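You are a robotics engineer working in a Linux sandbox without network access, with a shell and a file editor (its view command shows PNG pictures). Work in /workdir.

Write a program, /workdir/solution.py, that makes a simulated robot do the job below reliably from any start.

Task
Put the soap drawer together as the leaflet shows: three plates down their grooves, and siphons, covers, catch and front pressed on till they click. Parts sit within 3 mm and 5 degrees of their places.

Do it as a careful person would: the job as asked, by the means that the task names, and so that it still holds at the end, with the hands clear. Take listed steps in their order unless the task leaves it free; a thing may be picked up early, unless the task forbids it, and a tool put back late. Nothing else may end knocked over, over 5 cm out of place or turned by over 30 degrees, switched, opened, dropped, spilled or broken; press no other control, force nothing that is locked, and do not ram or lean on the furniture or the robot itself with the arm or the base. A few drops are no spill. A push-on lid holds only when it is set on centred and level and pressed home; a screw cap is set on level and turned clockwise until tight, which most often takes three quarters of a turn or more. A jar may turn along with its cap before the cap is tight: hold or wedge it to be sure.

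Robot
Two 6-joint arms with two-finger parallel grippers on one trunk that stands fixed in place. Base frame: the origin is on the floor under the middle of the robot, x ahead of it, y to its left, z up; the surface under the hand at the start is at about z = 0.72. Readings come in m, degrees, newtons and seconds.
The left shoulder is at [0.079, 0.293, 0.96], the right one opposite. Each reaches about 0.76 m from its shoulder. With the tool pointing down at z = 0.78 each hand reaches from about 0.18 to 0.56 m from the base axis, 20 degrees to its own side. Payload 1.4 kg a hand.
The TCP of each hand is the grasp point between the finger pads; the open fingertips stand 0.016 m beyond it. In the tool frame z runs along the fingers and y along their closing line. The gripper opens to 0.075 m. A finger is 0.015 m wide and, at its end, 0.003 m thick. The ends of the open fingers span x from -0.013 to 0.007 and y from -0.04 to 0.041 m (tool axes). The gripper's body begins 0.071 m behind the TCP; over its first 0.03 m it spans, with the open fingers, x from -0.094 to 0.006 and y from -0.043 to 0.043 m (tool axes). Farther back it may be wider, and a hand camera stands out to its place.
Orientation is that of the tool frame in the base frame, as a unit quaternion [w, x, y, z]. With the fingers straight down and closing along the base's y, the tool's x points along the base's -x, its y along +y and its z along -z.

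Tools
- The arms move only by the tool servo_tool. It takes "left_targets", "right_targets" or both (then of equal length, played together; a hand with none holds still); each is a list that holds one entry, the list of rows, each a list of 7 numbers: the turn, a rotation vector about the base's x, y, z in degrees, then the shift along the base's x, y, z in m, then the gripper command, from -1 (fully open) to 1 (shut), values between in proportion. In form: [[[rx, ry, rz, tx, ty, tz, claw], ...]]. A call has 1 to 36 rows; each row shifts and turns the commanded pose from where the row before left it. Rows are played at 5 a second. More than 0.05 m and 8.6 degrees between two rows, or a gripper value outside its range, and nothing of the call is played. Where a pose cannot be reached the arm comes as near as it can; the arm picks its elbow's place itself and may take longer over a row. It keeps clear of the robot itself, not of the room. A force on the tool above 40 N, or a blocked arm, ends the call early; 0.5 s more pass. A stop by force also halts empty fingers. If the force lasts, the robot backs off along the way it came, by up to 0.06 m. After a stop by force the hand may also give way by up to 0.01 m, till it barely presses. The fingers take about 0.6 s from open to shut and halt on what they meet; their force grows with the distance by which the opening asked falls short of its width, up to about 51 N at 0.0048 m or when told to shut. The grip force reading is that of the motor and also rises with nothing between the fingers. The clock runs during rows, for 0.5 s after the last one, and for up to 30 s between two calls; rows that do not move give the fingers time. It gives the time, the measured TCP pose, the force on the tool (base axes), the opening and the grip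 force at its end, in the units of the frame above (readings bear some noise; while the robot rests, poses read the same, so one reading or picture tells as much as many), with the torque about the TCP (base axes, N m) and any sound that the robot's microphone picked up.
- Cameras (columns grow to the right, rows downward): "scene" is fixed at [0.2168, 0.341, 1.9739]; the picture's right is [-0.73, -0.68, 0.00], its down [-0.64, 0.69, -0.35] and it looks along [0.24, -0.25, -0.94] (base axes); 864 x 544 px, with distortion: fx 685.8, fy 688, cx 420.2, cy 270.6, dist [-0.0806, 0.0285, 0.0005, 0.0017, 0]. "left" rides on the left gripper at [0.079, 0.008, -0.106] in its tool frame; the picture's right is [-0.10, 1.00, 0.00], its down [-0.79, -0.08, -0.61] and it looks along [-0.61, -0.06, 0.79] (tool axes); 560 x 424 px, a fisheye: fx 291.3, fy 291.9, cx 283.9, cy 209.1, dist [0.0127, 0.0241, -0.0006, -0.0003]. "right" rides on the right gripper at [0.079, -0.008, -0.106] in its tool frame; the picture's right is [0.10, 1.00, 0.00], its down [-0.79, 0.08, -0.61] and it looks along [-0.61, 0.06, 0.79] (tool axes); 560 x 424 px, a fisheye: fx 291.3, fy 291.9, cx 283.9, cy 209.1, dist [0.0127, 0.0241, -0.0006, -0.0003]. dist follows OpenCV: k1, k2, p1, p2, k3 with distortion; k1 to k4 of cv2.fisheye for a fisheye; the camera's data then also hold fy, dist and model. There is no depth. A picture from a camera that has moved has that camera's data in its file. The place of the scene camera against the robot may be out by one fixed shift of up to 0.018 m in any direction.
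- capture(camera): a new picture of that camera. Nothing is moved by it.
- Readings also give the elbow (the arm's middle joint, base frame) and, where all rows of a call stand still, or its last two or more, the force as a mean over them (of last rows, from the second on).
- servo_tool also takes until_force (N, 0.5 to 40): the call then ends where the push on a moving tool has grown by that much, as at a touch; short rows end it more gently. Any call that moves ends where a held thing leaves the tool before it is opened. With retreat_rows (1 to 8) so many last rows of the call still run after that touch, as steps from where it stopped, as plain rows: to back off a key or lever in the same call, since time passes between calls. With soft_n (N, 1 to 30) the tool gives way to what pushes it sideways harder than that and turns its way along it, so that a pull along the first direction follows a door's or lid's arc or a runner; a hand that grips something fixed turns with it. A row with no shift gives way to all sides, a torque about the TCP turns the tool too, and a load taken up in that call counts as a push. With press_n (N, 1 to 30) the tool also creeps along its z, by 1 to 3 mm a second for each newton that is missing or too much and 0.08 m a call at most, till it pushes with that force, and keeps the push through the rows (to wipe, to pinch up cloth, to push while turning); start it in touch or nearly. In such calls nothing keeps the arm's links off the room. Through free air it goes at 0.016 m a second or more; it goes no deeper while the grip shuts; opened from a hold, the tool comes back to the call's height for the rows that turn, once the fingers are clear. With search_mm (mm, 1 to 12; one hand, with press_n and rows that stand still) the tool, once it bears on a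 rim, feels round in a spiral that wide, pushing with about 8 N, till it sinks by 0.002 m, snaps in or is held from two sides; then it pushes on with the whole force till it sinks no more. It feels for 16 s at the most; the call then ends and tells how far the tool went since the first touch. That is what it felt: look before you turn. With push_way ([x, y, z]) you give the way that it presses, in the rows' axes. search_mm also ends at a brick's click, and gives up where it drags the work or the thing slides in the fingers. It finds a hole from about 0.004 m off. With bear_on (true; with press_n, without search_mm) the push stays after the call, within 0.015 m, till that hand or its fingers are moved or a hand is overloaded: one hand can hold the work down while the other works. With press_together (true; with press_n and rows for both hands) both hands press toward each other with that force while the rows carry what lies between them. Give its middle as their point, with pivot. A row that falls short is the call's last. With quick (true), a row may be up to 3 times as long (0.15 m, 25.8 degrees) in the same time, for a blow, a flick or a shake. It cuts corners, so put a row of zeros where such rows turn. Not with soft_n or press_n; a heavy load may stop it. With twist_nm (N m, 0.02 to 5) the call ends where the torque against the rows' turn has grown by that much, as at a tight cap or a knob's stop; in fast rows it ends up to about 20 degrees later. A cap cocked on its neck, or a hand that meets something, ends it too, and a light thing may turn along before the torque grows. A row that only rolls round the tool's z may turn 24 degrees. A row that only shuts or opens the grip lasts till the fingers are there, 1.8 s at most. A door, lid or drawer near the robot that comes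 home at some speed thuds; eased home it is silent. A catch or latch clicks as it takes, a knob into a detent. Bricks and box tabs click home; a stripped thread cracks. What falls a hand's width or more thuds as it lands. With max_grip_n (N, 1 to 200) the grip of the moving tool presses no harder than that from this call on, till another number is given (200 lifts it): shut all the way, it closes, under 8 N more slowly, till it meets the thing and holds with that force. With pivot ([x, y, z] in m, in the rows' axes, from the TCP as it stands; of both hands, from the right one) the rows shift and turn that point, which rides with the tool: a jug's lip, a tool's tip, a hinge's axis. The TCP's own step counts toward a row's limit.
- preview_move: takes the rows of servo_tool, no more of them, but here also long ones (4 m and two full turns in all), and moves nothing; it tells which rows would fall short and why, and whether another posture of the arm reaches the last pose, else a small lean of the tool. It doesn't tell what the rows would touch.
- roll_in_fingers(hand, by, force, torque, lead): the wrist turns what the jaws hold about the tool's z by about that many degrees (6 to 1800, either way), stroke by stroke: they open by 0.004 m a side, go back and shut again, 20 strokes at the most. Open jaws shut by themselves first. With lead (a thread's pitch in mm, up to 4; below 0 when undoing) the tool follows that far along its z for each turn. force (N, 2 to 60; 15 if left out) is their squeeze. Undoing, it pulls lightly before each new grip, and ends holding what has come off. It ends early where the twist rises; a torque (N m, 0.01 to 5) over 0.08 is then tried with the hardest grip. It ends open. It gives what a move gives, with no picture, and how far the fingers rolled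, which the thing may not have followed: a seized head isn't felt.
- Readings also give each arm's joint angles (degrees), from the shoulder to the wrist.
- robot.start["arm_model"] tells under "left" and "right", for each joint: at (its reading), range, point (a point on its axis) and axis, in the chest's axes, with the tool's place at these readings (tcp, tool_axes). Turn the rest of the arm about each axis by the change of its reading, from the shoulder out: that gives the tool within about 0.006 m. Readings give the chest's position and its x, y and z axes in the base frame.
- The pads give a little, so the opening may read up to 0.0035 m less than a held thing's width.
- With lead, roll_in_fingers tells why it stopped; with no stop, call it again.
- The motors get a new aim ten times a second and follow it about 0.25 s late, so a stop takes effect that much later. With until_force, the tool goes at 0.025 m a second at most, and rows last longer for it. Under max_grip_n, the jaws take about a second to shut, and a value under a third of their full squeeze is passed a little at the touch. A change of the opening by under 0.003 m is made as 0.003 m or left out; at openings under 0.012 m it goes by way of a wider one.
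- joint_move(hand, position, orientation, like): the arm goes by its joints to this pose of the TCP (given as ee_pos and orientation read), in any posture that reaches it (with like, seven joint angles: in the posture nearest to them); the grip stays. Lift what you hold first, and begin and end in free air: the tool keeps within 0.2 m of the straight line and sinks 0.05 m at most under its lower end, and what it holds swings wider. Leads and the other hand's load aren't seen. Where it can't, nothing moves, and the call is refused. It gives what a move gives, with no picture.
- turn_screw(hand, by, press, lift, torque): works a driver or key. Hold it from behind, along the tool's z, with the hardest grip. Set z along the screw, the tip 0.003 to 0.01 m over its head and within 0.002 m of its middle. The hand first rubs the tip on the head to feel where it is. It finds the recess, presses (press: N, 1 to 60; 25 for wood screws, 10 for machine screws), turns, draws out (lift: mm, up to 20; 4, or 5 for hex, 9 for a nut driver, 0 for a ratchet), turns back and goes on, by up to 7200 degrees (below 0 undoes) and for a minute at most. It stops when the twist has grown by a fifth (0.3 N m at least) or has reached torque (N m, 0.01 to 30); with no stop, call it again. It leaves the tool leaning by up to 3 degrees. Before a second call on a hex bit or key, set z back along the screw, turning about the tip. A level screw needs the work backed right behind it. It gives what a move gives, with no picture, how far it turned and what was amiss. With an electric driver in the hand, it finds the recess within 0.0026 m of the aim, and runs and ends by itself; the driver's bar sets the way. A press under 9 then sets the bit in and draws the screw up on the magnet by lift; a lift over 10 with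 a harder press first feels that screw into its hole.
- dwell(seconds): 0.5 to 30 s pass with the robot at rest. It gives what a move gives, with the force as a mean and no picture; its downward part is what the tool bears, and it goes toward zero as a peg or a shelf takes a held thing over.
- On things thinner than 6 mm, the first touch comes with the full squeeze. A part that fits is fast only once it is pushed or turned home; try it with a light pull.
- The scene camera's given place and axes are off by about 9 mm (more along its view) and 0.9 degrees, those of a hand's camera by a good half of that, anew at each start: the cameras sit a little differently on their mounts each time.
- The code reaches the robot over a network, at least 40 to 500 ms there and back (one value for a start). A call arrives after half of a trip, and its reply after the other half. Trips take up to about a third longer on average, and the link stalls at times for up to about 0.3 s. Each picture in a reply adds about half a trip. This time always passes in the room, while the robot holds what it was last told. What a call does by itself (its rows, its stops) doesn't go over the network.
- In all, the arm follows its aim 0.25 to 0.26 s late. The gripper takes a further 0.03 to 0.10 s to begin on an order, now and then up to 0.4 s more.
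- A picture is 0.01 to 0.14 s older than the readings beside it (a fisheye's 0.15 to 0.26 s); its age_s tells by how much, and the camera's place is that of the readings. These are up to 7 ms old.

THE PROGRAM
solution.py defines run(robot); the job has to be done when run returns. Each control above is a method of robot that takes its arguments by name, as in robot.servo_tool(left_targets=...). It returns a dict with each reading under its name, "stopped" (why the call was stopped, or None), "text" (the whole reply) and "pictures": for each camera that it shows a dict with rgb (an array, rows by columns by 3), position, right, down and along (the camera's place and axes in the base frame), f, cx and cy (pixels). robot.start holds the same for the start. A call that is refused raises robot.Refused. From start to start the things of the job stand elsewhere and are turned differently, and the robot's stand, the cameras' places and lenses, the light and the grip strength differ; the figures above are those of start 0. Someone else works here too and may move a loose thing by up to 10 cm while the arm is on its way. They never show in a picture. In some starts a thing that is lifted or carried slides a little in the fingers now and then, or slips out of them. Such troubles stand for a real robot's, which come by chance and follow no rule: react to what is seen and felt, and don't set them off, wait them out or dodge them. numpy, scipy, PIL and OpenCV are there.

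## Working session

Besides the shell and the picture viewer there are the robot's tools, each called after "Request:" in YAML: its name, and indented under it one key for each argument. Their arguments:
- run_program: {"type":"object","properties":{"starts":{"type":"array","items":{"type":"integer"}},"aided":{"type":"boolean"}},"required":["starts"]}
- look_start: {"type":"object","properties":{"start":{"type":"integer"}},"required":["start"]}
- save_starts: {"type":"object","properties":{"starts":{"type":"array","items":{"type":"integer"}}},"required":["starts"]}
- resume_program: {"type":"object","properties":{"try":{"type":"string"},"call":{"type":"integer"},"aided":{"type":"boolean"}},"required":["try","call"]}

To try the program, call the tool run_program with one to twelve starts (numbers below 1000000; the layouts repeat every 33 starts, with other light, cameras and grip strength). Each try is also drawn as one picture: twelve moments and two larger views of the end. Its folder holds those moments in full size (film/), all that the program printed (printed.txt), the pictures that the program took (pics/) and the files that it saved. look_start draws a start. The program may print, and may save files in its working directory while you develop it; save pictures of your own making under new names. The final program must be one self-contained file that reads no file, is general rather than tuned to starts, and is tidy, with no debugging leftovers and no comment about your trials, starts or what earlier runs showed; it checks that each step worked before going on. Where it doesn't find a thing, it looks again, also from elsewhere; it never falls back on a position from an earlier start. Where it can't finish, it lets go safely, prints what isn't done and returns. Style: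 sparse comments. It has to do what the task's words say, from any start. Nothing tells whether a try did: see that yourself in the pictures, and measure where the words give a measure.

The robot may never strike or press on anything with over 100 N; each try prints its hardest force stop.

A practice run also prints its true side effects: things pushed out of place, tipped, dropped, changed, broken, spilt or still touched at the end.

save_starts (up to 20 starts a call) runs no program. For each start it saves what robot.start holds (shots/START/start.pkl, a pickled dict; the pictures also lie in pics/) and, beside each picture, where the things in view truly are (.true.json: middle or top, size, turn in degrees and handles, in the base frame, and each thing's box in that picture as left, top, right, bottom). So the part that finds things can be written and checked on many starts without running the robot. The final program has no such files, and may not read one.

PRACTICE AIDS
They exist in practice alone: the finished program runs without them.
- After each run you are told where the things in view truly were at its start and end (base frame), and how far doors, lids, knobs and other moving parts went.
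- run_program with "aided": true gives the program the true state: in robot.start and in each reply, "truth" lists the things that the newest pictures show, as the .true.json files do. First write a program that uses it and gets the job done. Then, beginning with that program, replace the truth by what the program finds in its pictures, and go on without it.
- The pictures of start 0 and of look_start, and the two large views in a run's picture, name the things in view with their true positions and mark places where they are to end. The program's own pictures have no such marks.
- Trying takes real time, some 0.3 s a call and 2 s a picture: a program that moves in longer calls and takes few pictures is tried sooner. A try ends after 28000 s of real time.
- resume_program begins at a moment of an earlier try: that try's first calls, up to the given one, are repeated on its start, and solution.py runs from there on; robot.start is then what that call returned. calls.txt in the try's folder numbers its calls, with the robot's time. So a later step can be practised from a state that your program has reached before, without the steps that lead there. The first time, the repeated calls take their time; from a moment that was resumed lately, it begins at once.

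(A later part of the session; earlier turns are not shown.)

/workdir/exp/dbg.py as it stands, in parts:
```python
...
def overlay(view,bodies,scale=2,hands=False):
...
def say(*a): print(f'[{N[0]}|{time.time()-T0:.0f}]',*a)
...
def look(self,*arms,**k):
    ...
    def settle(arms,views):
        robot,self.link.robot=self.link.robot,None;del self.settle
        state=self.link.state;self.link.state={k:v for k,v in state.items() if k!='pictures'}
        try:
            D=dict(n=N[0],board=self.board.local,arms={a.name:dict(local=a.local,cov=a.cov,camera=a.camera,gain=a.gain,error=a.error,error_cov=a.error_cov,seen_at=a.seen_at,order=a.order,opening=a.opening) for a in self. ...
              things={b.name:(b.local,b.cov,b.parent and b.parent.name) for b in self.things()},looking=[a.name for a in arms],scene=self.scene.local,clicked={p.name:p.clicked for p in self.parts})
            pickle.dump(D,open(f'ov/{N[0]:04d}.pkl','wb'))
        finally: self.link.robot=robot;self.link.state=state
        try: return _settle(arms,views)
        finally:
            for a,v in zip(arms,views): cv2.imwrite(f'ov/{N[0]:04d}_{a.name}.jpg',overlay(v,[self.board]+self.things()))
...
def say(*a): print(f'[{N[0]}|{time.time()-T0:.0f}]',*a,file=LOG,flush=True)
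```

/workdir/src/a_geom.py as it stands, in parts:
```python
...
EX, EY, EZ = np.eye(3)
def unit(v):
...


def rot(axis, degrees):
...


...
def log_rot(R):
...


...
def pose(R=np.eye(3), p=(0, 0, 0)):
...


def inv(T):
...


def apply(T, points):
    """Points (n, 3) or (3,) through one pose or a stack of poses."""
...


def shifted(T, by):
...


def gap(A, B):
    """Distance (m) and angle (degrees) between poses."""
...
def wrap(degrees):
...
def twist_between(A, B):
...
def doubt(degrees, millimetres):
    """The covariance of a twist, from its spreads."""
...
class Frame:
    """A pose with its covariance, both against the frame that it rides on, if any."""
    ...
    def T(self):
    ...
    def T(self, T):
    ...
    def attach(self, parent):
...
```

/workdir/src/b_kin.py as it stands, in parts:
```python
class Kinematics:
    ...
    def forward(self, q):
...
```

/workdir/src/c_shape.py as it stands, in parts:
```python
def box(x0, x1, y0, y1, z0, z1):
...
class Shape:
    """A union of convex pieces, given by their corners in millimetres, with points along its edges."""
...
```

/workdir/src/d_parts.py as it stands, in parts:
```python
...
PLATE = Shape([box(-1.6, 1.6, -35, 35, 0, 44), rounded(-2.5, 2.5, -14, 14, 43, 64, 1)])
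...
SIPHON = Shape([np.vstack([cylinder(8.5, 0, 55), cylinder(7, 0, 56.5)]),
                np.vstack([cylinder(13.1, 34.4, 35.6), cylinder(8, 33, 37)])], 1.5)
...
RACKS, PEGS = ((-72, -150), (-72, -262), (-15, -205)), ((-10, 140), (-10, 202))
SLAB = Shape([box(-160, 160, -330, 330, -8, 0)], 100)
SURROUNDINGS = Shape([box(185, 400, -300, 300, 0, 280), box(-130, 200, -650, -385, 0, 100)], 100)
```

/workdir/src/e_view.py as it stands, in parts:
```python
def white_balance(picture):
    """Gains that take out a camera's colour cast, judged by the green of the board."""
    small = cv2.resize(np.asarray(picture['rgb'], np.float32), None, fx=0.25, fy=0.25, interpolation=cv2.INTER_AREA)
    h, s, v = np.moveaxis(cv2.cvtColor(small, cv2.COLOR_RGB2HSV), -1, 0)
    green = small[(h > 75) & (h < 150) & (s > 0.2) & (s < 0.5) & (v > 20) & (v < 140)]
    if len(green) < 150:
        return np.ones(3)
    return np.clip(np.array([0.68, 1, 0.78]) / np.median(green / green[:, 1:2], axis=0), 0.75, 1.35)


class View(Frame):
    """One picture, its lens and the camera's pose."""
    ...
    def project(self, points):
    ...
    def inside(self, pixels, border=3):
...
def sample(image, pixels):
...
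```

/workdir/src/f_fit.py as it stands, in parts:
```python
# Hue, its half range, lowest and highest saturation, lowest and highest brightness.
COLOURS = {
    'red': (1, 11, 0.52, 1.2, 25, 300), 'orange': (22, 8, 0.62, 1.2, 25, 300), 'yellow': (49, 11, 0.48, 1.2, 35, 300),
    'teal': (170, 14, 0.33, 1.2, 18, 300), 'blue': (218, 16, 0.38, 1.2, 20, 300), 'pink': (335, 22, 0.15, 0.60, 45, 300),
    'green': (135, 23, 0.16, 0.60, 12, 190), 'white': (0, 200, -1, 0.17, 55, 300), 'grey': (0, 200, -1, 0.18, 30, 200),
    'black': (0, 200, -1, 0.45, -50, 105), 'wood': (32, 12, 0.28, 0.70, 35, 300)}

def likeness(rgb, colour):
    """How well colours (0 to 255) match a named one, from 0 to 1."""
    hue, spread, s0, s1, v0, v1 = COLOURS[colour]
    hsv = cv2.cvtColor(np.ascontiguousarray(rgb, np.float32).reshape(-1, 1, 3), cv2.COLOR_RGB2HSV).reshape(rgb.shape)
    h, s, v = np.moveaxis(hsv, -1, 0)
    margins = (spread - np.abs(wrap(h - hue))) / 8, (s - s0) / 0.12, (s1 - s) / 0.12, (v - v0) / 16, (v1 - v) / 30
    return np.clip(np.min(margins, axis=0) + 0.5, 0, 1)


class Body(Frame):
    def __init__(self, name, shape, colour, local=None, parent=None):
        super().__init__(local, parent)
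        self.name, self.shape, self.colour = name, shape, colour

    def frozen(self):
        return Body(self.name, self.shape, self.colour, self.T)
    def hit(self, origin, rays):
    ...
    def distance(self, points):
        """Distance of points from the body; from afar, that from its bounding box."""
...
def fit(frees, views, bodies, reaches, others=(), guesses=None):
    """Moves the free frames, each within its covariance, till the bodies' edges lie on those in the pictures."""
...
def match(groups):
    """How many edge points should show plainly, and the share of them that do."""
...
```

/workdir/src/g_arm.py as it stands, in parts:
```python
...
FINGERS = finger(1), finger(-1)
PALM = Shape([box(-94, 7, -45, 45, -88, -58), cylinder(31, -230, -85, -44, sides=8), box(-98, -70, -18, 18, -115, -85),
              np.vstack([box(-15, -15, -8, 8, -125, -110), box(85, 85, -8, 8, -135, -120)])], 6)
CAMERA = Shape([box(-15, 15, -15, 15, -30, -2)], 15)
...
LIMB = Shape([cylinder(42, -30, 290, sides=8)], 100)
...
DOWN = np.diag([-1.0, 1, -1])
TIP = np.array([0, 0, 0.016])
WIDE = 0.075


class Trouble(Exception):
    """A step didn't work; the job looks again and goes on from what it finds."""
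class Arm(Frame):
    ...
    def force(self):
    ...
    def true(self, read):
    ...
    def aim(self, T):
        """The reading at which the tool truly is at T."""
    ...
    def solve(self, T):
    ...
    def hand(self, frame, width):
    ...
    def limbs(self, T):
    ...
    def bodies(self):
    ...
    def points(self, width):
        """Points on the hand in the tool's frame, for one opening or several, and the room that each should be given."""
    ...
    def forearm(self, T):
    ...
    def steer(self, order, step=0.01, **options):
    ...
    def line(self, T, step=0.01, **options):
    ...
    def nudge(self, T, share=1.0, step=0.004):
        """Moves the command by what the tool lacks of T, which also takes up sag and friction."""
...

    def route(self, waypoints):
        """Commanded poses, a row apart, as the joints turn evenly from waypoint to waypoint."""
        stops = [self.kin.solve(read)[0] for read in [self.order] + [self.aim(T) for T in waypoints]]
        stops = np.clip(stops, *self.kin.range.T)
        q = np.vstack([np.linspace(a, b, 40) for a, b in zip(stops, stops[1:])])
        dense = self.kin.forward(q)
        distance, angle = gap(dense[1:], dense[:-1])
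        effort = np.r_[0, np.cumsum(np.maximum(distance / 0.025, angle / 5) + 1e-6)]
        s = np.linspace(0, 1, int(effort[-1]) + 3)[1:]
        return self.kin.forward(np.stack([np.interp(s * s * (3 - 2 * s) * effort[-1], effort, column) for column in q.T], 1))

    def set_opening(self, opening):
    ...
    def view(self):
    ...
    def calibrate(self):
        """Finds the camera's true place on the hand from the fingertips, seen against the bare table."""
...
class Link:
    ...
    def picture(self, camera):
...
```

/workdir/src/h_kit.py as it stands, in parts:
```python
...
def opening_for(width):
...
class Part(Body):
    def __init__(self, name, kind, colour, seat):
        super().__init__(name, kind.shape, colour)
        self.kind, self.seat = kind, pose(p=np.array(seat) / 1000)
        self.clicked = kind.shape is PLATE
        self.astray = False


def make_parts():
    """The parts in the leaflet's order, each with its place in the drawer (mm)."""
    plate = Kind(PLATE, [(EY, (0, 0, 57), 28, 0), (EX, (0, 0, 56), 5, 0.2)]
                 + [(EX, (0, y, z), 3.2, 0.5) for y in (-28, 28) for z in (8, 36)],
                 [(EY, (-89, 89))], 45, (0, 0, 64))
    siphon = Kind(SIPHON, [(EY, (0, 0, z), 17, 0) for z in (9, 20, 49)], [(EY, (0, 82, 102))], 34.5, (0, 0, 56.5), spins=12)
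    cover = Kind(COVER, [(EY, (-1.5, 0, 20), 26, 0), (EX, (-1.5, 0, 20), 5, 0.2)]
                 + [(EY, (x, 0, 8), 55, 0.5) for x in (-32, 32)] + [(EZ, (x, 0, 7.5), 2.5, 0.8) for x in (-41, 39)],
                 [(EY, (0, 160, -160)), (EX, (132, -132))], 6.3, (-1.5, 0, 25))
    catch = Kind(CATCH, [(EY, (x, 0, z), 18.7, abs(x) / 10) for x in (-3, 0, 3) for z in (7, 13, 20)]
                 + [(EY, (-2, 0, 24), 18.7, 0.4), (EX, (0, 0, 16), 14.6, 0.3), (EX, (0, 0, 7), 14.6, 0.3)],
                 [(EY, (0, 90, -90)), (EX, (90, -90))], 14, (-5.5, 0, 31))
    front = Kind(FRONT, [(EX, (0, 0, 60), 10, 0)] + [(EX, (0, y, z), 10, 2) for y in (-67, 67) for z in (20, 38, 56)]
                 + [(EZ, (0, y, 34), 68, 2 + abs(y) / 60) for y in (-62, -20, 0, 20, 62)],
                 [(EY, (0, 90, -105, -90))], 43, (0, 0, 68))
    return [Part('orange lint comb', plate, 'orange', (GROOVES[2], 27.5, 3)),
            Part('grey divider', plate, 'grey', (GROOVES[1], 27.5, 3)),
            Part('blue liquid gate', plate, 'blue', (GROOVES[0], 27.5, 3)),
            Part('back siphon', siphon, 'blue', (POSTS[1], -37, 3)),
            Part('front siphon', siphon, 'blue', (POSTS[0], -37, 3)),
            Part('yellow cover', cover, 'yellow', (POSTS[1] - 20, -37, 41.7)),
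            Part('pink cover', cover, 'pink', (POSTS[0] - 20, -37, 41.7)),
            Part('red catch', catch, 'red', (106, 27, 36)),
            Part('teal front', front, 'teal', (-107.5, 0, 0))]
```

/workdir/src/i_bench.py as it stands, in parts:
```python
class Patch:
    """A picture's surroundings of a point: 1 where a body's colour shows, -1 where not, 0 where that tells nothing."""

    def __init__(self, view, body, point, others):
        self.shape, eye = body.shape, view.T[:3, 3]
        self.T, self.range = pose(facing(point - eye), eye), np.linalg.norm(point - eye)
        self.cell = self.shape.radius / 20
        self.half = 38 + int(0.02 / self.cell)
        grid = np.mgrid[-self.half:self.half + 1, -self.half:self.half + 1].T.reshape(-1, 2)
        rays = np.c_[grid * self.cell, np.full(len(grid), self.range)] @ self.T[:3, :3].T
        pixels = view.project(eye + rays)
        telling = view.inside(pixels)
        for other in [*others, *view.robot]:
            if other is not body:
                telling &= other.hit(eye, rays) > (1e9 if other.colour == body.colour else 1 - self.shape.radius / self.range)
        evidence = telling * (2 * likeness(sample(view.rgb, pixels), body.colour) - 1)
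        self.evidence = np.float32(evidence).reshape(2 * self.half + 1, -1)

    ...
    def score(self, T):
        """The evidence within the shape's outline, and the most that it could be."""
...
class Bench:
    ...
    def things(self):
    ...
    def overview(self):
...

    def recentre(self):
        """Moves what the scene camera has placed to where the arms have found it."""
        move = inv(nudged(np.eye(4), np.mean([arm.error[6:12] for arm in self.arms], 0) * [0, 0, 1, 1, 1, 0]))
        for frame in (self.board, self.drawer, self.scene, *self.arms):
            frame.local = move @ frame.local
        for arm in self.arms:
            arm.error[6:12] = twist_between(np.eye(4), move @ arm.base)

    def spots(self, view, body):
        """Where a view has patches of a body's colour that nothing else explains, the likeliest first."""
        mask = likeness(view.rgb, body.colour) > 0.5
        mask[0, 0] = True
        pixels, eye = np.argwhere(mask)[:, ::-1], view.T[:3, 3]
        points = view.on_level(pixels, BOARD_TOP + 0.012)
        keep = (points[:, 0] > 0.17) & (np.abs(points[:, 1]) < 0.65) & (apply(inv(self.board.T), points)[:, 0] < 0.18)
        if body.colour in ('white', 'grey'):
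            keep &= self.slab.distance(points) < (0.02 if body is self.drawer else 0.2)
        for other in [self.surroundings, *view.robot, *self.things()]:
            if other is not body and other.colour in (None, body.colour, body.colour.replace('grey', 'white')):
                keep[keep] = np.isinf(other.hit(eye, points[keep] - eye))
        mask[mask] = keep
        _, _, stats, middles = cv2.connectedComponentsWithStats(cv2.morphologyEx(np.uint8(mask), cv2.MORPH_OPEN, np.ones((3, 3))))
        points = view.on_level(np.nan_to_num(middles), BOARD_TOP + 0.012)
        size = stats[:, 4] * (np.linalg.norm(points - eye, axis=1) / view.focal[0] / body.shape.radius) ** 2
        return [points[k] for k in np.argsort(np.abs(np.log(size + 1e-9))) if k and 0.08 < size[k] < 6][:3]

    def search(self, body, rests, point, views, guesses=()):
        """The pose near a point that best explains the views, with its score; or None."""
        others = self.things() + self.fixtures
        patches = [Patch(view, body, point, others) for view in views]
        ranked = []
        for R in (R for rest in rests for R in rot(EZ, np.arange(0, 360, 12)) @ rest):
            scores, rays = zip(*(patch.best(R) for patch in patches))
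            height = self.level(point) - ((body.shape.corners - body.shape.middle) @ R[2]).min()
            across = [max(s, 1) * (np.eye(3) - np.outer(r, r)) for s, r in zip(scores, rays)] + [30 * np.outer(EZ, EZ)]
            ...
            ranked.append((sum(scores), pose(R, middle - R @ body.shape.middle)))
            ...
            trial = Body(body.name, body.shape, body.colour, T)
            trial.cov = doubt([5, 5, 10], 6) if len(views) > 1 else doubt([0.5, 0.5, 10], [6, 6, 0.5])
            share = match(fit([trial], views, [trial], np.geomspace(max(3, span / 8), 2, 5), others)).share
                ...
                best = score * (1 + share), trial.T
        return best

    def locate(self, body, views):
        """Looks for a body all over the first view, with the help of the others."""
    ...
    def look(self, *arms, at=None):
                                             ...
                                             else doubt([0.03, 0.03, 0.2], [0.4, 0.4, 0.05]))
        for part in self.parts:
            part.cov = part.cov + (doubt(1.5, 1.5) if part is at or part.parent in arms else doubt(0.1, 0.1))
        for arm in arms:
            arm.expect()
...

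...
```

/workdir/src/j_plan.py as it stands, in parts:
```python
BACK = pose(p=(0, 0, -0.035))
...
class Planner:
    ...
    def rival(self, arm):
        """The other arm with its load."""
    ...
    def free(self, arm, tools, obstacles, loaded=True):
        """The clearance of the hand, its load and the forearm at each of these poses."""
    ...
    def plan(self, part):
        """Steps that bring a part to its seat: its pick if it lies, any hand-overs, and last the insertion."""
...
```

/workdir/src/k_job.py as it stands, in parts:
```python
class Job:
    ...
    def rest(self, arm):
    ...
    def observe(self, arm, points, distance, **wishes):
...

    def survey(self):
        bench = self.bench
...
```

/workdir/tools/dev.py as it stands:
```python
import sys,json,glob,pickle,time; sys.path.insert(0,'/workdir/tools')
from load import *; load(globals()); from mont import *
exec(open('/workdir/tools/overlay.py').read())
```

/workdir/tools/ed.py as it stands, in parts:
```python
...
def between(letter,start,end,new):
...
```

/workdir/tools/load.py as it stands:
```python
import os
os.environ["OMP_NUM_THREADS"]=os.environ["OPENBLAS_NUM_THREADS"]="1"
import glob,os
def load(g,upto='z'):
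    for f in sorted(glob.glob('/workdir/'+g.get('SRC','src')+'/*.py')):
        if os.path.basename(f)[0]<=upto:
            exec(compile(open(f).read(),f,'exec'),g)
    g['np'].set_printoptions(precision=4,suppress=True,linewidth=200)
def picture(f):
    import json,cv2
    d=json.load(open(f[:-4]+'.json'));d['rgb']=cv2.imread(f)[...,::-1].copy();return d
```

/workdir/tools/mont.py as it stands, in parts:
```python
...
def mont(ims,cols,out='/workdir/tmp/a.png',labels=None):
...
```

```bash
cd /workdir; tail -n 9 runs/00[89]*/log.txt runs/01*/log.txt | cut -c1-150
```

```text
==> runs/008_start0/log.txt <==
[21|33] look left moved [  7.9 -34.8   3.1] [ 2.1 -1.2  1.2] boar:0.74/136 draw:0.90/452  0.3s
[25|43] look right moved [  8.9 -35.5   0.3] [-1.3 -0.7  0.8] boar:0.64/197 draw:0.92/394  0.3s
[28|49] look left moved [-0.8 -2.1  0.1] [0.1 0.  0.1] boar:0.42/163 draw:0.87/440  0.1s
[31|52] look left moved [-0.2 -0.8  0.4] [-0.   0.1 -0.2] boar:0.58/148 draw:0.88/274  0.1s
[34|56] look right moved [0.3 0.6 0.4] [-0.  -0.  -0.3] boar:0.64/202 draw:0.92/393  0.1s
[37|61] look right moved [ 6.9 -0.5  0.7] [0.2 1.3 0.2] boar:0.56/132 draw:0.93/619  0.1s
[37|61] mount [-5.8  1.3  1. ] [ 0.   0.1 -0.5  0.1  2.5  0.4] [-3.3 -8.1  0.4]
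[37|61] mount [-3.2 -2.6  2.9] [ 0.6  0.5  0.5 -0.4  1.  -0.4] [ 7.2 -7.5  6. ]
[37|61] board [581.4  49.  728. ] [0.  0.  0.9] [-44.2   0.   -0.1] [-0.   0.1 -0. ]

==> runs/008_start10/log.txt <==
[22|36] look left moved [-1.8 -1.4 -3.4] [ 2.4  3.8 -2. ] boar:0.50/137 draw:0.91/383  0.2s
[26|47] look right moved [-6.8  1.  17.5] [ 0.5 -5.8  2.4] boar:0.90/158 draw:0.93/456  0.3s
[29|51] look left moved [-2.8 -0.1 -0.2] [0.8 0.2 0.3] boar:0.50/131 draw:0.87/412  0.1s
[33|62] look left moved [-4.1  3.   3.1] [ 0.1 -2.1  0.6] boar:0.80/191 draw:0.82/438  0.3s
[36|68] look right moved [-7.7 -2.6 -5.1] [ 1.  -1.7  0.2] boar:0.54/162 draw:0.99/349  0.3s
[39|75] look right moved [-0.2  0.1 -1.1] [-0.2  0.3 -0.1] boar:0.76/194 draw:0.95/381  0.1s
[39|75] mount [-6.9 -7.   5.1] [-1.2  0.3  0.6  1.3 -2.1 -4.2] [ 6.5 -8.3  0.6]
[39|75] mount [ 3.2 -2.8  4.1] [ 1.1  0.1 -0.4 -5.   0.2 -1.3] [-14.7 -11.5   1.2]
[39|75] board [575.4  50.5 728. ] [0.  0.  1.2] [-44.4   0.3   0.6] [0.1 0.2 0. ]

==> runs/008_start12/log.txt <==
[22|39] look left moved [ 5.5 -8.  -3. ] [-0.1  0.   0.2] boar:0.42/190 draw:0.91/429  0.3s
[26|47] look right moved [  2.2 -14.1  -0.1] [ 2.3  1.6 -1.2] boar:0.69/193 draw:0.90/484  0.3s
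[29|51] look left moved [-0.4 -1.  -0. ] [ 0.1 -0.4  0.5] boar:0.50/155 draw:0.89/433  0.1s
[32|57] look left moved [-1.3 -4.9  2.9] [-1.2  0.  -0.4] boar:0.71/196 draw:0.93/444  0.1s
[36|69] look right moved [-0.3  0.7 -2.3] [-0.3  0.1  0.1] boar:0.50/217 draw:0.91/459  0.1s
[39|75] look right moved [ 3.  -0.3 -1.9] [-0.5 -0.4 -0.6] boar:0.54/290 draw:0.89/455  0.1s
[39|75] mount [-2.6  0.1 11.8] [ 0.1  0.1 -0.1  0.6 -0.4  1. ] [ 9.6  3.8 -3.7]
[39|75] mount [7.4 4.3 0.8] [-1.   0.8 -0.2 -0.1 -2.3  1.1] [0.3 0.4 0.8]
[39|75] board [580.   48.5 728. ] [ 0.   0.  -0.3] [-44.1   0.3   0.3] [ 0.1 -0.   0. ]

==> runs/008_start17/log.txt <==
[22|40] look left moved [26.6 -8.4 -5.6] [-0.1  1.2  1. ] boar:0.87/121 draw:0.92/463  0.3s
[27|49] look right moved [18.1 -4.8 15.4] [ 0.5 -3.9  0.6] boar:0.79/179 draw:0.92/487  0.3s
[30|54] look left moved [2.8 0.3 1. ] [-0.  -0.3  0. ] boar:0.59/142 draw:0.92/402  0.1s
[31|55] servo_tool ['left hand out of reach, approached as far as the arm can: row 3 (row 3: the arm would meet the other arm; short by 0.014 m and 0.

==> runs/008_start24/log.txt <==
[22|41] look left moved [ -3.5 -12.1   8.8] [-1.9 -2.8 -0.7] boar:0.59/162 draw:0.95/713  0.3s
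[27|53] look right moved [6.7 0.1 3.1] [-2.  -2.1 -0.2] boar:0.54/182 draw:0.83/464  0.3s
[30|58] look left moved [-2.7  1.2  3.1] [-0.1  0.6 -0.2] boar:0.56/196 draw:0.82/496  0.1s
[33|63] look left moved [-1.4 -1.5 -2. ] [-0.  -0.3 -0.2] boar:0.67/275 draw:0.94/362  0.1s
[36|69] look right moved [0.5 0.5 2.2] [ 0.2 -0.2 -0.2] boar:0.50/143 draw:0.97/362  0.1s
[39|73] look right moved [-1.3  0.6 -0.4] [ 0.  -0.1 -0.2] boar:0.53/160 draw:0.92/471  0.1s
[39|73] mount [ 4.   0.9 -0.7] [ 1.  -0.2  0.5 -3.5  1.6  0.1] [ 1.5 -1.8  4.4]
[39|73] mount [-6.7 -0.   5.4] [-0.3  0.1 -0.1 -0.8  2.  -1.5] [3.3 2.6 1.1]
[39|73] board [637.9 -56.4 728. ] [ 0.   0.  -0.7] [-44.    0.1   0.7] [-0.   0.1 -0.1]

==> runs/008_start9/log.txt <==
[22|43] look left moved [  3.2 -22.8  -6.9] [-0.9  0.5  1. ] boar:0.57/167 draw:0.93/750  0.3s
[26|54] look right moved [  0.  -24.6   0.1] [-1.3 -0.1  1.9] boar:0.73/168 draw:0.86/461  0.3s
[29|60] look left moved [-3.5 -1.4  4.2] [ 0.1 -0.6 -0.6] boar:0.57/209 draw:0.83/496  0.1s
[32|68] look left moved [-0.5 -0.3 -1.6] [ 0.1 -0.3 -0.2] boar:0.67/276 draw:0.89/357  0.1s
[35|73] look right moved [ 3.4 -4.1  3.1] [ 0.3  0.2 -0.1] boar:0.69/154 draw:0.96/514  0.1s
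[38|78] look right moved [-0.3  0.2 -0.1] [-0.1  0.1  0. ] boar:0.70/156 draw:0.93/466  0.1s
[38|78] mount [ 5.3 -1.5 -0.9] [-0.6  0.3  0.4 -1.  -1.2  0.7] [-1.4 -3.2  0.9]
[38|78] mount [ 5.4 -5.7  1.8] [ 0.3  0.8 -0.8  0.6 -0.1 -1.8] [ 0.6 -4.5  2.8]
[38|78] board [628.6 -53.3 728. ] [0.  0.  0.6] [-43.7   0.5   0.1] [-0.1  0.1  0. ]tail: cannot open 'runs/01*/log.txt' for reading: No such file or directory
```

```bash
cd /workdir && cat >> tools/dev.py <<'E'
class Fake:
    class Refused(Exception): pass
    def __init__(s,start): s.start=start
def from_survey(d):
    D=pickle.load(open(d+'/survey.pkl','rb'));job=Job(Fake(D['start']));B=job.bench
    B.board.local=D['board'];B.drawer.local=D['drawer'];V=[];S=[*FINGERS,PALM,CAMERA,LIMB]
    for x in D['views']:
        v=View.__new__(View);v.__dict__.update(x);v.rgb=v.rgb.astype(np.float32);v.robot=[Body('r',S[i],None,T) for i,T in x['robot']];V.append(v)
    return job,V
def from_look(f):
    """job and the views as they were just before a look was matched"""
    D=pickle.load(open(f,'rb'));d=f.split('/ov/')[0]
    st=dict(D['state'],pictures={c:picture(f'{d}/pics/000_{c}.png') for c in ('left','right','scene')})
    job=Job(Fake(st));B=job.bench;B.board.local=D['board'];names={b.name:b for b in [B.drawer,*B.parts,*B.arms]}
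    for a in job.arms: a.__dict__.update(D['arms'][a.name])
    for n,(l,c,p) in D['things'].items(): b=names[n];b.local,b.cov,b.parent=l,c,names.get(p)
    V=[]
    for n in D['looking']:
        fs=[x for x in glob.glob(f'{d}/pics/*_{n}.png')];a=names[n];want=np.array(D['state'].get('pos_'+n,[0,0,0]))
        num=lambda x:int(x.split('/')[-1].split('_')[0])
        if 'pics' in D: pic=D['pics'][n];pic=dict(pic,rgb=cv2.imdecode(pic['rgb'],1))
        else: pic=picture(min(fs,key=lambda x:abs(num(x)-D['n'])))
        job.link.picture=lambda c:pic
        V.append(a.view())
    return job,[names[n] for n in D['looking']],V
def fmt(T): return f'{(T[:3,3]*1e3).round(1)} {np.degrees(log_rot(T[:3,:3])).round(1)}'
E
sed -n 31,32p runs/008_start17/calls.txt | cut -c1-600; cat > tmp/t9.py <<'E'
import sys; sys.path.insert(0,'/workdir/tools')
from dev import *
job,arms,V=from_look('runs/008_start17/ov/0030.pkl')
L,R=job.arms
print(fmt(L.T),fmt(R.T),L.solve(L.T)[2],R.solve(R.T)[2],(L.T@L.camera)[:3,3],(R.T@R.camera)[:3,3])
for b in R.bodies(): print(b.name,b.distance(apply(L.T,L.points(.075)[0])).min(),b.distance(L.forearm(L.T)).min())
for d in sorted(glob.glob('runs/008*/survey.pkl'))[:1]:
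    job,V=from_survey(d[:-11]);B=job.bench
    for p in job.parts[5:7]: print(B.spots(V[0],p))
    p=job.parts[1];P=[Patch(v,p,apply(B.racks[1].T,PLATE.middle),B.things()+B.fixtures) for v in V]
    print([q.score(B.racks[1].T) for q in P])
    p=job.parts[0];P+=[Patch(v,p,apply(B.racks[2].T,PLATE.middle),B.things()+B.fixtures) for v in V]
    p=job.parts[5];P+=[Patch(v,p,np.array([.477,.273,.74]),B.things()+B.fixtures) for v in V]
    p=job.parts[6];P+=[Patch(v,p,np.array([.477,.185,.74]),B.things()+B.fixtures) for v in V]
    mont([cv2.cvtColor(cv2.resize(np.uint8(127*(q.evidence+1)),(220,220)),cv2.COLOR_GRAY2BGR) for q in P],5)
E
python3 tmp/t9.py
```

```text
31 58.0 s servo_tool
[392.1 146.2 868.5] [115.3  95.   74.5] [ 398.4  -84.8 1014.4] [-115.8   76.6  -31.6] [[0.1386 0.2028 1.2021]
 [0.245  0.0711 1.015 ]
 [0.2599 0.0526 0.945 ]] [[ 0.062  -0.2978  1.2235]
 [ 0.2437 -0.1268  1.1863]
 [ 0.2808 -0.0919  1.1326]] [0.321  0.1747 0.9771] [ 0.3664 -0.1823  1.0945]
finger 0.05632598526949123 0.09493213823083793
finger 0.11645833135764873 0.1443153554970675
palm 0.06688348130202254 0.10623129367735762
camera 0.23987140025369127 0.2820212998259119
limb 0.2895311808673402 0.3490623981847371
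limb 0.1772847653368853 0.1918182939982278
[array([0.4703, 0.2635, 0.74  ])]
[array([0.472 , 0.1775, 0.74  ])]
[(np.float32(41.408234), np.float32(169.09149)), (np.float32(-27.378624), np.float32(58.182034)), (np.float32(0.0), np.float32(0.0)), (np.float32(127.068275), np.float32(388.19012)), (np.float32(19.410442), np.float32(60.232914))]
```

View /workdir/tmp/a.png

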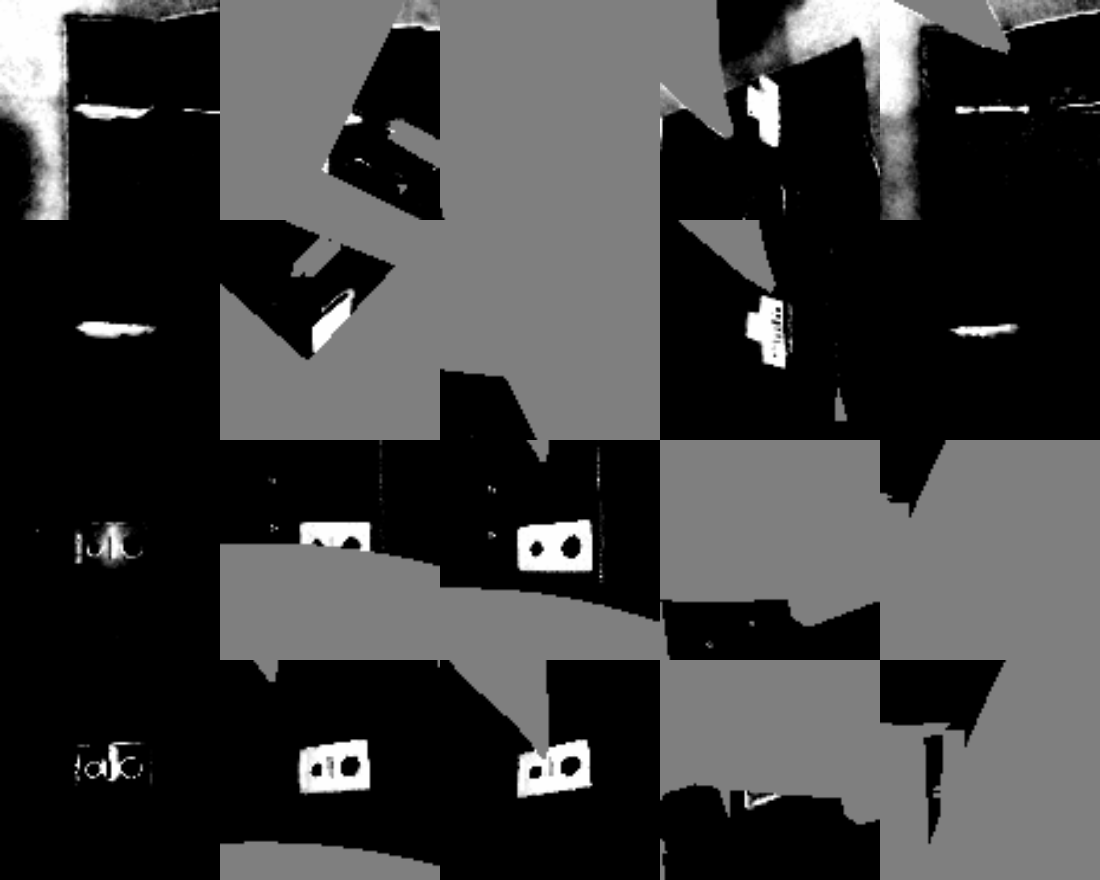

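```bash
cd /workdir && python3 - <<'E'
import sys;sys.path.insert(0,'tools');from ed import *
between('i',"        telling = view.inside(pixels)","        self.evidence =",'''        evidence = view.inside(pixels) * (2 * likeness(sample(view.rgb, pixels), body.colour) - 1)
        for other in [*others, *view.robot]:
            if other is not body:
                beyond = (other.hit(eye, rays) - 1) * self.range / self.shape.radius
                evidence[beyond < np.where(evidence < 0, 1, 1e9 if alike(other, body) else -1)] = 0
''')
sub('i',"class Patch:",'''def alike(other, body):
    return other is not body and other.colour in (None, body.colour, body.colour.replace('grey', 'white'))


class Patch:''')
sub('i',"if other is not body and other.colour in (None, body.colour, body.colour.replace('grey', 'white')):","if alike(other, body):")
E
cat > tmp/t10.py <<'E'
import sys; sys.path.insert(0,'/workdir/tools')
from dev import *
H=dict(orange=(-15,-205),grey=(-72,-262),blue=(-72,-150),yellow=(-103,223),pink=(-103,135))
A={}
for d in sorted(glob.glob('runs/008*/survey.pkl')):
    job,V=from_survey(d[:-11]);B=job.bench
    for p in job.parts:
        if p.colour in H and p.shape is not SIPHON: p.local=B.board.T@pose(p=np.r_[H[p.colour],0]/1e3)
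    for i,v in enumerate(V):
        for p in B.things()+[B.board]:
            pts=np.random.uniform(p.shape.low*.8,p.shape.high*.8,(3000,3));pts=apply(p.T,pts[p.shape.distance(pts)<0]);e=v.T[:3,3];r=pts-e;t=p.hit(e,r)
            ok=v.inside(v.project(pts))&np.all([o.hit(e,r)>t for o in B.things()+B.fixtures+v.robot if o is not p],0)
            if p.shape is PLATE and abs(unit(r[0])[0])<.3: continue
            if ok.sum()>100:
                hsv=cv2.cvtColor(sample(v.rgb,v.project(pts[ok]))[None],cv2.COLOR_RGB2HSV)[0];A.setdefault(p.colour,[]).append(np.median(hsv,0))
for k,a in A.items(): print(k,len(a),np.percentile(a,[0,10,50,90,100],axis=0).T.round(2).tolist())
E
python3 tmp/t10.py
```

```text
white 24 [[30.33, 95.85, 203.55, 236.17, 265.57], [0.03, 0.03, 0.05, 0.07, 0.1], [111.68, 113.26, 139.52, 169.24, 224.12]]
yellow 18 [[47.28, 48.95, 54.12, 58.4, 62.83], [0.49, 0.56, 0.65, 0.7, 0.73], [161.7, 180.18, 193.32, 212.95, 225.69]]
pink 18 [[281.63, 295.68, 320.98, 325.37, 327.5], [0.13, 0.18, 0.26, 0.35, 0.35], [147.79, 154.92, 180.2, 204.3, 213.94]]
green 25 [[131.69, 135.8, 139.46, 141.32, 141.83], [0.3, 0.31, 0.33, 0.34, 0.38], [54.03, 64.29, 80.94, 94.54, 96.84]]
orange 15 [[20.51, 21.38, 22.85, 25.51, 25.9], [0.76, 0.79, 0.85, 0.9, 0.92], [93.75, 100.96, 121.1, 163.39, 170.22]]
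grey 14 [[36.33, 47.94, 112.49, 167.31, 183.92], [0.05, 0.05, 0.08, 0.1, 0.22], [32.63, 42.68, 58.32, 79.0, 96.65]]
blue 15 [[216.96, 217.58, 220.09, 221.87, 222.72], [0.72, 0.77, 0.82, 0.87, 0.89], [50.35, 67.09, 86.31, 113.57, 143.03]]
```

```bash
cd /workdir && python3 - <<'E'
import sys;sys.path.insert(0,'tools');from ed import *
between('f',"COLOURS = {","\n\n\ndef likeness",'''COLOURS = {
    'red': (1, 11, 0.5, 2, 20, 999), 'orange': (22, 9, 0.64, 2, 20, 999), 'yellow': (52, 14, 0.42, 2, 30, 999),
    'teal': (168, 15, 0.33, 2, 15, 999), 'blue': (218, 16, 0.4, 2, 15, 999), 'pink': (328, 32, 0.12, 0.6, 45, 999),
    'green': (133, 22, 0.16, 0.6, 12, 190), 'white': (0, 200, -1, 0.17, 55, 999), 'grey': (0, 200, -1, 0.2, 15, 145)}''')
sub('e',"[0.68, 1, 0.78]","[0.7, 1, 0.765]")
sub('tools/dev.py',"v.rgb=v.rgb.astype(np.float32);","v.rgb=v.rgb.astype(np.float32)*np.float32([1.03,1,.98] if '008_' in d else 1);")
E
cat > tools/surv.py <<'E'
from dev import *
for d in sys.argv[1:]:
    if not os.path.exists(d+'/survey.pkl'): print(d,'none');continue
    job,V=from_survey(d);B=job.bench;s=int(d.split('start')[1])%33;t=time.time()
    T=[t for f in glob.glob(f'/workdir/shots/{s}/pics/*.true.json') for t in json.load(open(f))['things']]
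    c=[t for t in T if 'comb' in t['name']][0]['centre'];o=np.array([c[0]+.015,c[1]+.205,.728]);out=[]
    for p in job.parts:
        if not B.locate(p,V): out.append(p.name+' LOST');continue
        m=apply(inv(B.board.T),p.middle)+o;key=p.name.split()[-1]
        t_=min([t for t in T if key in t['name'] and p.colour in t['name']],key=lambda t:np.linalg.norm(m-t['centre']))
        R=B.board.T[:3,:3].T@p.T[:3,:3];e=np.linalg.norm(m-t_['centre'])*1e3;dt=np.degrees(np.arccos(R[2,2]))-t_['tilt']
        dy=0 if p.shape is SIPHON else wrap(np.degrees(np.arctan2(-R[1,1],-R[0,1]))-t_['yaw'])
        if e>2.5 or abs(dt)>3 or abs(dy)>3: out.append(f'{p.name} {e:.1f}mm tilt{dt:.0f} yaw{dy:.0f}')
    print(d,out,f'{time.time()-t:.0f}s',flush=True)
    pickle.dump({b.name:b.T for b in B.things()},open(d+'/poses.pkl','wb'))
    for i,v in enumerate(V): cv2.imwrite(f'{d}/ov/s{i}.jpg',overlay(v,[B.board]+B.things()))
E
python3 tools/surv.py runs/008*
```

```text
runs/008_start0 ['front siphon 6.0mm tilt-5 yaw0'] 7s
runs/008_start10 ['orange lint comb 1.3mm tilt5 yaw-1'] 7s
runs/008_start12 ['orange lint comb 4.6mm tilt2 yaw-1'] 7s
runs/008_start17 none
runs/008_start24 ['orange lint comb 2.1mm tilt3 yaw-1'] 7s
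runs/008_start9 ['yellow cover 10.8mm tilt180 yaw180'] 9s
```

```bash
cd /workdir && python3 - <<'E'
import sys;sys.path.insert(0,'tools');from ed import *
between('i',"            trial.cov = doubt([5, 5, 10], 6)","        return best",'''            trial.cov = doubt(1.5, 1) if guesses else doubt([5, 5, 10], 6) if len(views) > 1 else doubt([0.5, 0.5, 10], [6, 6, 0.5])
            share = match(fit([trial], views, [trial], np.geomspace(max(3, span / 8), 2, 5), others)).share
            score, most = np.sum([patch.score(trial.T) for patch in patches], 0)
            sunk = -self.slab.distance(apply(trial.T, body.shape.corners)).min()
            merit = score * (1 + share) * np.interp(sunk, [0.002, 0.004], [1, 0.7])
            if score > max(0.4 * most, 30) and share > 0.25 and (best is None or merit > best[0]):
                best = merit, trial.T
''')
sub('d',"SLAB = Shape([box(-160, 160, -330, 330, -8, 0)], 100)","SLAB = Shape([box(-160, 160, -330, 330, -50, 0)], 100)")
sub('h',"6.3, (-1.5, 0, 25))","12, (-1.5, 0, 25))")
sub('h',"43, (0, 0, 68))","48, (0, 0, 68))")
sub('h',"        self.astray = False\n","        self.grip_cost = 0\n")
sub('f',"self.name, self.shape, self.colour = name, shape, colour\n","self.name, self.shape, self.colour = name, shape, colour\n        self.astray = False\n")
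sub('i','''        for part in self.parts:
            part.astray = False
''','''        for thing in things:
            thing.astray = False
''')
sub('g',"WIDE = 0.075\n","WIDE = 0.075\nSTIFFNESS = np.array([250, 240, 200, 16, 16, 20])\n")
sub('g',"    def route(self",'''    def push(self, read, force):
        """Winds up the soft joints so that the tool, resting at this reading, pushes with this force."""
        q = self.kin.solve(read)[0]
        tools = self.kin.forward(q + 0.01 * np.eye(7, 6))
        torques = (tools[:6, :3, 3] - tools[6, :3, 3]) @ force / np.radians(0.01)
        self.touched = True
        return self.steer(self.kin.forward(q + np.degrees(torques / STIFFNESS)) @ inv(tools[6]) @ read, 0.005)

    def route(self''')
between('k',"    def survey(self)",None,'''    def make_room(self, arm, tools):
        if self.planner.free(arm, np.array(tools), self.planner.rival(arm)).min() < 0.04:
            self.rest(arm.other)

    def survey(self):
        bench = self.bench
        for arm in self.arms:
            for x, y in ((0.27, 0.28), (0.28, 0.15), (0.25, 0.4)):
                self.travel(arm, pose(rot(EY, 22) @ DOWN, (x, y * arm.side, 0.81)))
                if arm.calibrate():
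                    break
            self.rest(arm)
        views = [bench.overview()]
        if not bench.locate(self.drawer, views):
            raise Trouble('the drawer is not in sight')
        for arm in self.arms:
            self.observe(arm, apply(self.drawer.T, box(-0.1, 0.1, -0.07, 0.07, 0.05, 0.05)), 0.3, lowest=0.86)
            arm.gain = white_balance(self.link.picture(arm.name))
            views += bench.look(arm)[0]
            views += self.two_views(arm, apply(bench.board.T, box(-0.12, 0.02, 0.02 * arm.side, 0.28 * arm.side, 0.05, 0.05)), 0.26, 0.85)
            self.rest(arm)
        bench.recentre(views)
        for part in self.parts:
            bench.locate(part, views)
        return views

    def two_views(self, arm, points, distance, lowest=0):
        views, across = [], None
        for _ in range(2):
            self.observe(arm, points, distance, across=across, lowest=lowest)
            views += self.bench.look(arm)[0]
            across = points.mean(0) - views[-1].T[:3, 3]
        return views

    def find(self, part):
        for arm in self.arms:
            self.rest(arm)
        part.parent = part.local = None
        if not self.bench.locate(part, [self.bench.overview()]):
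            raise Trouble(f'the {part.name} is not in sight')

    def inspect(self, part):
        """Settles from close by how a part lies."""
        middle = part.middle
        if part.shape is PLATE and part.T[2, 2] > 0.9:
            return
        arm = self.arms[int(middle[1] < 0)]
        self.rest(arm.other)
        views = self.two_views(arm, apply(part.T, part.shape.points[::len(part.shape.points) // 12]), 0.12 + part.shape.radius, 0.79)
        found = self.bench.search(part, part.kind.rests, middle, views)
        part.local, part.cov = found and found[1], doubt(1, 1)
        if not found:
            raise Trouble(f'the {part.name} has left its place')

    def watch(self, part, *arms):
        self.bench.look(*arms, at=part)
        for thing in (part, self.drawer):
            if thing.astray:
                raise Trouble(f'the {thing.name} is not where it should be')

    def grasp(self, arm, part, grasp, *helpers):
        """Brings the open fingers round a part by sight and shuts them."""
        for move, near in ((BACK, 0.003), (np.eye(4), 0.001)):
            for _ in range(3):
                self.watch(part, arm, *helpers)
                distance, angle = gap(arm.T, part.T @ grasp.pose @ move)
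                if distance < near and angle < 2:
                    break
                arm.nudge(part.T @ grasp.pose @ move, 0.9)
            if move is BACK:
                arm.nudge(part.T @ grasp.pose, step=0.007)
        arm.set_opening(0)
        if not -0.004 < arm.width - grasp.width < 0.003 or arm.width < 0.0003:
            arm.set_opening(opening_for(grasp.width))
            arm.line(arm.T @ BACK)
            raise Trouble(f'the {arm.name} hand has no hold on the {part.name}')
        part.parent, part.local, part.cov, part.grip_cost = arm, inv(grasp.pose), doubt(1, 1), grasp.cost

    def pick(self, part, step):
        arm, grasp, part.local = step
        self.make_room(arm, [part.T @ grasp.pose, part.T @ grasp.pose @ BACK])
        arm.set_opening(opening_for(grasp.width))
        self.travel(arm, part.T @ grasp.pose @ BACK)
        self.grasp(arm, part, grasp)
        arm.nudge(shifted(arm.T, EZ * 0.04), step=0.007)
        self.watch(part, arm)

    def hand_over(self, part, step):
        giver, (taker, grasp, place) = part.parent, step
        self.make_room(giver, [place @ inv(part.local)])
        self.travel(giver, place @ inv(part.local))
        self.watch(part, giver)
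        taker.set_opening(opening_for(grasp.width))
        self.travel(taker, part.T @ grasp.pose @ BACK @ BACK, insist=False)
        self.grasp(taker, part, grasp, giver)
        giver.set_opening(opening_for(giver.width))
        giver.nudge(giver.T @ BACK @ BACK, step=0.01)
        taker.touched = True
        self.watch(part, taker, giver)

    def seat(self, part, height=0.0):
        T = shifted(self.drawer.T @ part.seat, EZ * height)
        if part.shape is SIPHON:
            x = T[:3, :3].T @ part.T[:3, 0]
            T = T @ pose(rot(EZ, np.degrees(np.arctan2(x[1], x[0]))))
        return T

    def offset(self, part):
        """How far a part is beside its seat and above it, and by how many degrees it is askew."""
        seat = self.seat(part)
        shift = apply(inv(seat), part.T[:3, 3])
        return np.hypot(*shift[:2]), shift[2], gap(seat, part.T)[1]

    def align(self, arm, part, height):
        for turn in range(8):
            self.watch(part, arm, arm.other)
            beside, above, askew = self.offset(part)
            if beside < 0.0005 + 0.0001 * turn and askew < 1 + 0.2 * turn and above < height + 0.004:
                break
            arm.nudge(self.seat(part, height) @ inv(part.local), 1 if turn == 0 else 0.7)

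    def insert(self, part, step):
        arm, grasp, place = step
        travel, seated = part.kind.travel, place @ grasp.pose
        hover = shifted(seated, EZ * (travel + 0.02))
        self.make_room(arm, [seated, hover, seated @ BACK])
        self.travel(arm, hover)
        ahead = [body for T in (seated, seated @ BACK) for body in arm.hand(Frame(T), WIDE) + arm.limbs(T)]
        points = apply(shifted(place, EZ * travel), part.shape.points[::len(part.shape.points) // 16])
        arm.other.set_opening(WIDE)
        self.observe(arm.other, points, 0.14 + part.shape.radius, across=points.mean(0) - (hover @ arm.camera)[:3, 3], avoid=ahead)
        for _ in range(4):
            self.align(arm, part, travel + 0.004)
            for height in (travel - 0.009, travel / 2 - 0.005, 0):
                arm.nudge(self.seat(part, height) @ inv(part.local))
                arm.touched = True
                self.watch(part, arm, arm.other)
                if self.offset(part)[1] > height + 0.005:
                    break
            if self.offset(part)[1] < travel - 0.007:
                break
            arm.line(shifted(arm.T, EZ * 0.008))
        else:
            raise Trouble(f'the {part.name} does not go in')
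        self.press(arm, part, arm.aim(shifted(arm.T, -EZ * self.offset(part)[1])))
        self.watch(part, arm, arm.other)
        self.offset(part)
        part.attach(self.drawer)
        arm.set_opening(opening_for(arm.width))
        arm.nudge(arm.T @ BACK, step=0.007)
        self.watch(part, arm, arm.other)
        self.offset(part)

    def press(self, arm, part, read):
        clicks = self.link.clicks
        for newtons in (6, 12, 18, 24, 30):
            if not arm.push(read, -EZ * newtons) or self.link.clicks > clicks or part.clicked:
                break
        part.clicked |= self.link.clicks > clicks
        arm.push(read, 0 * EZ)

    def assemble(self, part):
        if part.local is None:
            self.find(part)
        if part.parent is None:
            self.inspect(part)
        while part.parent is not self.drawer:
            steps = self.planner.plan(part)
            if steps is None:
                raise Trouble(f'no way was found to bring the {part.name} to its place')
            (self.pick if part.parent is None else self.hand_over if len(steps) > 1 else self.insert)(part, steps[0])
''')
sub('i',"def recentre(self):","def recentre(self, views):")
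sub('i',"(self.board, self.drawer, self.scene, *self.arms)","(self.board, self.drawer, *views, *self.arms)")
sub('exp/dbg.py',"looking=[a.name for a in arms],","looking=[a.name for a in arms],pics={a.name:dict(PICS[a.name],rgb=cv2.imencode('.png',np.asarray(PICS[a.name]['rgb']))[1]) for a in arms},")
sub('exp/dbg.py',"    extra=[","    if tool=='capture': PICS.update(r['pictures'])\n    extra=[")
sub('exp/dbg.py',"N=[0];","N=[0];PICS={};")
E
cat >> exp/dbg.py <<'E'
def traced(cls,name,show=None):
    f=getattr(cls,name)
    def g(self,*a,**k):
        if not show: say('>',name,*[x.name for x in a if hasattr(x,'name')])
        r=f(self,*a,**k)
        if show: say(name,show(self,r,*a,**k))
        return r
    setattr(cls,name,g)
for n in ('find','inspect','pick','hand_over','insert','press','rest'): traced(Job,n)
def gtxt(s): 
    T=s.place@s.grasp.pose
    return f"{s.arm.name} w{s.grasp.width*1e3:.0f} at{s.grasp.pose[:3,3]*1e3} z{(T[:3,2]).round(2).tolist()} xz{T[2,0]:.2f} room{s.arm.solve(T)[1]:.0f}"
traced(Planner,'plan',lambda s,r,*a: r and ' | '.join(gtxt(x) for x in r))
traced(Job,'offset',lambda s,r,p: fmt(inv(s.seat(p))@p.T)+' drawer '+fmt(inv(s.bench.board.T)@s.drawer.T)+(f' F{p.parent.force} grip {fmt(p.local)}' if p.parent in s.arms else ''))
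traced(Arm,'push',lambda s,r,read,f: f'{f} F{s.force} read {twist_between(read,s.read)[3:]*1e3}')
traced(Arm,'set_opening',lambda s,r,o: f'{s.name} {o*1e3:.1f} -> {s.width*1e3:.1f}')
E
cat > tools/plans.py <<'E'
from dev import *
def gtxt(s): 
    T=s.place@s.grasp.pose
    return f"{s.arm.name} w{s.grasp.width*1e3:.0f} at{(s.grasp.pose[:3,3]*1e3).round().astype(int)} z{(T[:3,2]).round(1).tolist()} xz{T[2,0]:.1f} r{s.arm.solve(T)[1]:.0f}"
for d in sys.argv[1:]:
    job,V=from_survey(d);B=job.bench;P=pickle.load(open(d+'/poses.pkl','rb'));print(d)
    for p in job.parts: p.local=P.get(p.name)
    for p in job.parts:
        t=time.time();r=job.planner.plan(p);print(' ',p.name,f'{time.time()-t:.1f}s',r and ' | '.join(map(gtxt,r)),flush=True)
        p.parent,p.local=B.drawer,p.seat
E
python3 tools/surv.py runs/008_start9; python3 tools/plans.py runs/008_start0 runs/008_start9
```

```text
runs/008_start9 [] 9s
runs/008_start0
  orange lint comb 1.9s None
  grey divider 0.1s right w28 at[-4  0 60] z[0.8, 0.0, -0.6] xz-0.8 r43 | right w28 at[-4  0 60] z[0.8, 0.0, -0.6] xz-0.8 r40
  blue liquid gate 0.1s right w28 at[-4  0 60] z[0.8, 0.0, -0.6] xz-0.8 r55 | right w28 at[-4  0 60] z[0.8, 0.0, -0.6] xz-0.8 r52
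  back siphon 1.3s left w17 at[11  0 53] z[0.3, -0.3, -0.9] xz-0.2 r24 | right w17 at[-4  0  2] z[0.0, 0.9, -0.5] xz0.9 r20 | left w17 at[-6  0 55] z[0.3, -0.8, -0.5] xz0.8 r21 | left w17 at[-6  0 55] z[0.7, 0.0, -0.7] xz-0.7 r39
  front siphon 0.2s left w17 at[-6  0 54] z[0.0, -0.4, -0.9] xz0.4 r22 | left w17 at[-6  0 54] z[0.8, 0.0, -0.6] xz-0.8 r56
  yellow cover 0.1s left w26 at[-9  0 29] z[0.6, 0.0, -0.8] xz-0.6 r47 | left w26 at[-9  0 29] z[0.6, 0.0, -0.8] xz-0.6 r34
  pink cover 0.1s left w26 at[-6  0 31] z[0.4, 0.0, -0.9] xz-0.4 r70 | left w26 at[-6  0 31] z[0.4, 0.0, -0.9] xz-0.4 r44
  red catch 0.6s None
  teal front 0.1s None
runs/008_start9
  orange lint comb 0.0s right w28 at[-8  0 65] z[0.7, -0.0, -0.7] xz-0.7 r72 | right w28 at[-8  0 65] z[0.7, 0.0, -0.7] xz-0.7 r16
  grey divider 0.1s right w28 at[-4  0 60] z[0.8, 0.0, -0.6] xz-0.8 r53 | right w28 at[-4  0 60] z[0.8, 0.0, -0.6] xz-0.8 r54
  blue liquid gate 0.1s right w28 at[-4  0 60] z[0.8, 0.0, -0.6] xz-0.8 r56 | right w28 at[-4  0 60] z[0.8, 0.0, -0.6] xz-0.8 r61
  back siphon 0.1s None
  front siphon 0.2s left w17 at[-4  0 52] z[0.2, 0.5, -0.9] xz0.5 r35 | left w17 at[-4  0 52] z[0.8, 0.0, -0.6] xz-0.8 r31
  yellow cover 2.0s None
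  pink cover 0.1s right w26 at[-9  0 29] z[0.6, -0.0, -0.8] xz-0.6 r24 | right w26 at[-9  0 29] z[0.6, 0.0, -0.8] xz-0.6 r69
  red catch 0.1s None
  teal front 0.2s right w10 at[ 0 -2 68] z[0.0, 0.3, -1.0] xz-0.3 r32 | right w10 at[ 0 -2 68] z[-0.0, 0.3, -1.0] xz-0.3 r36
```

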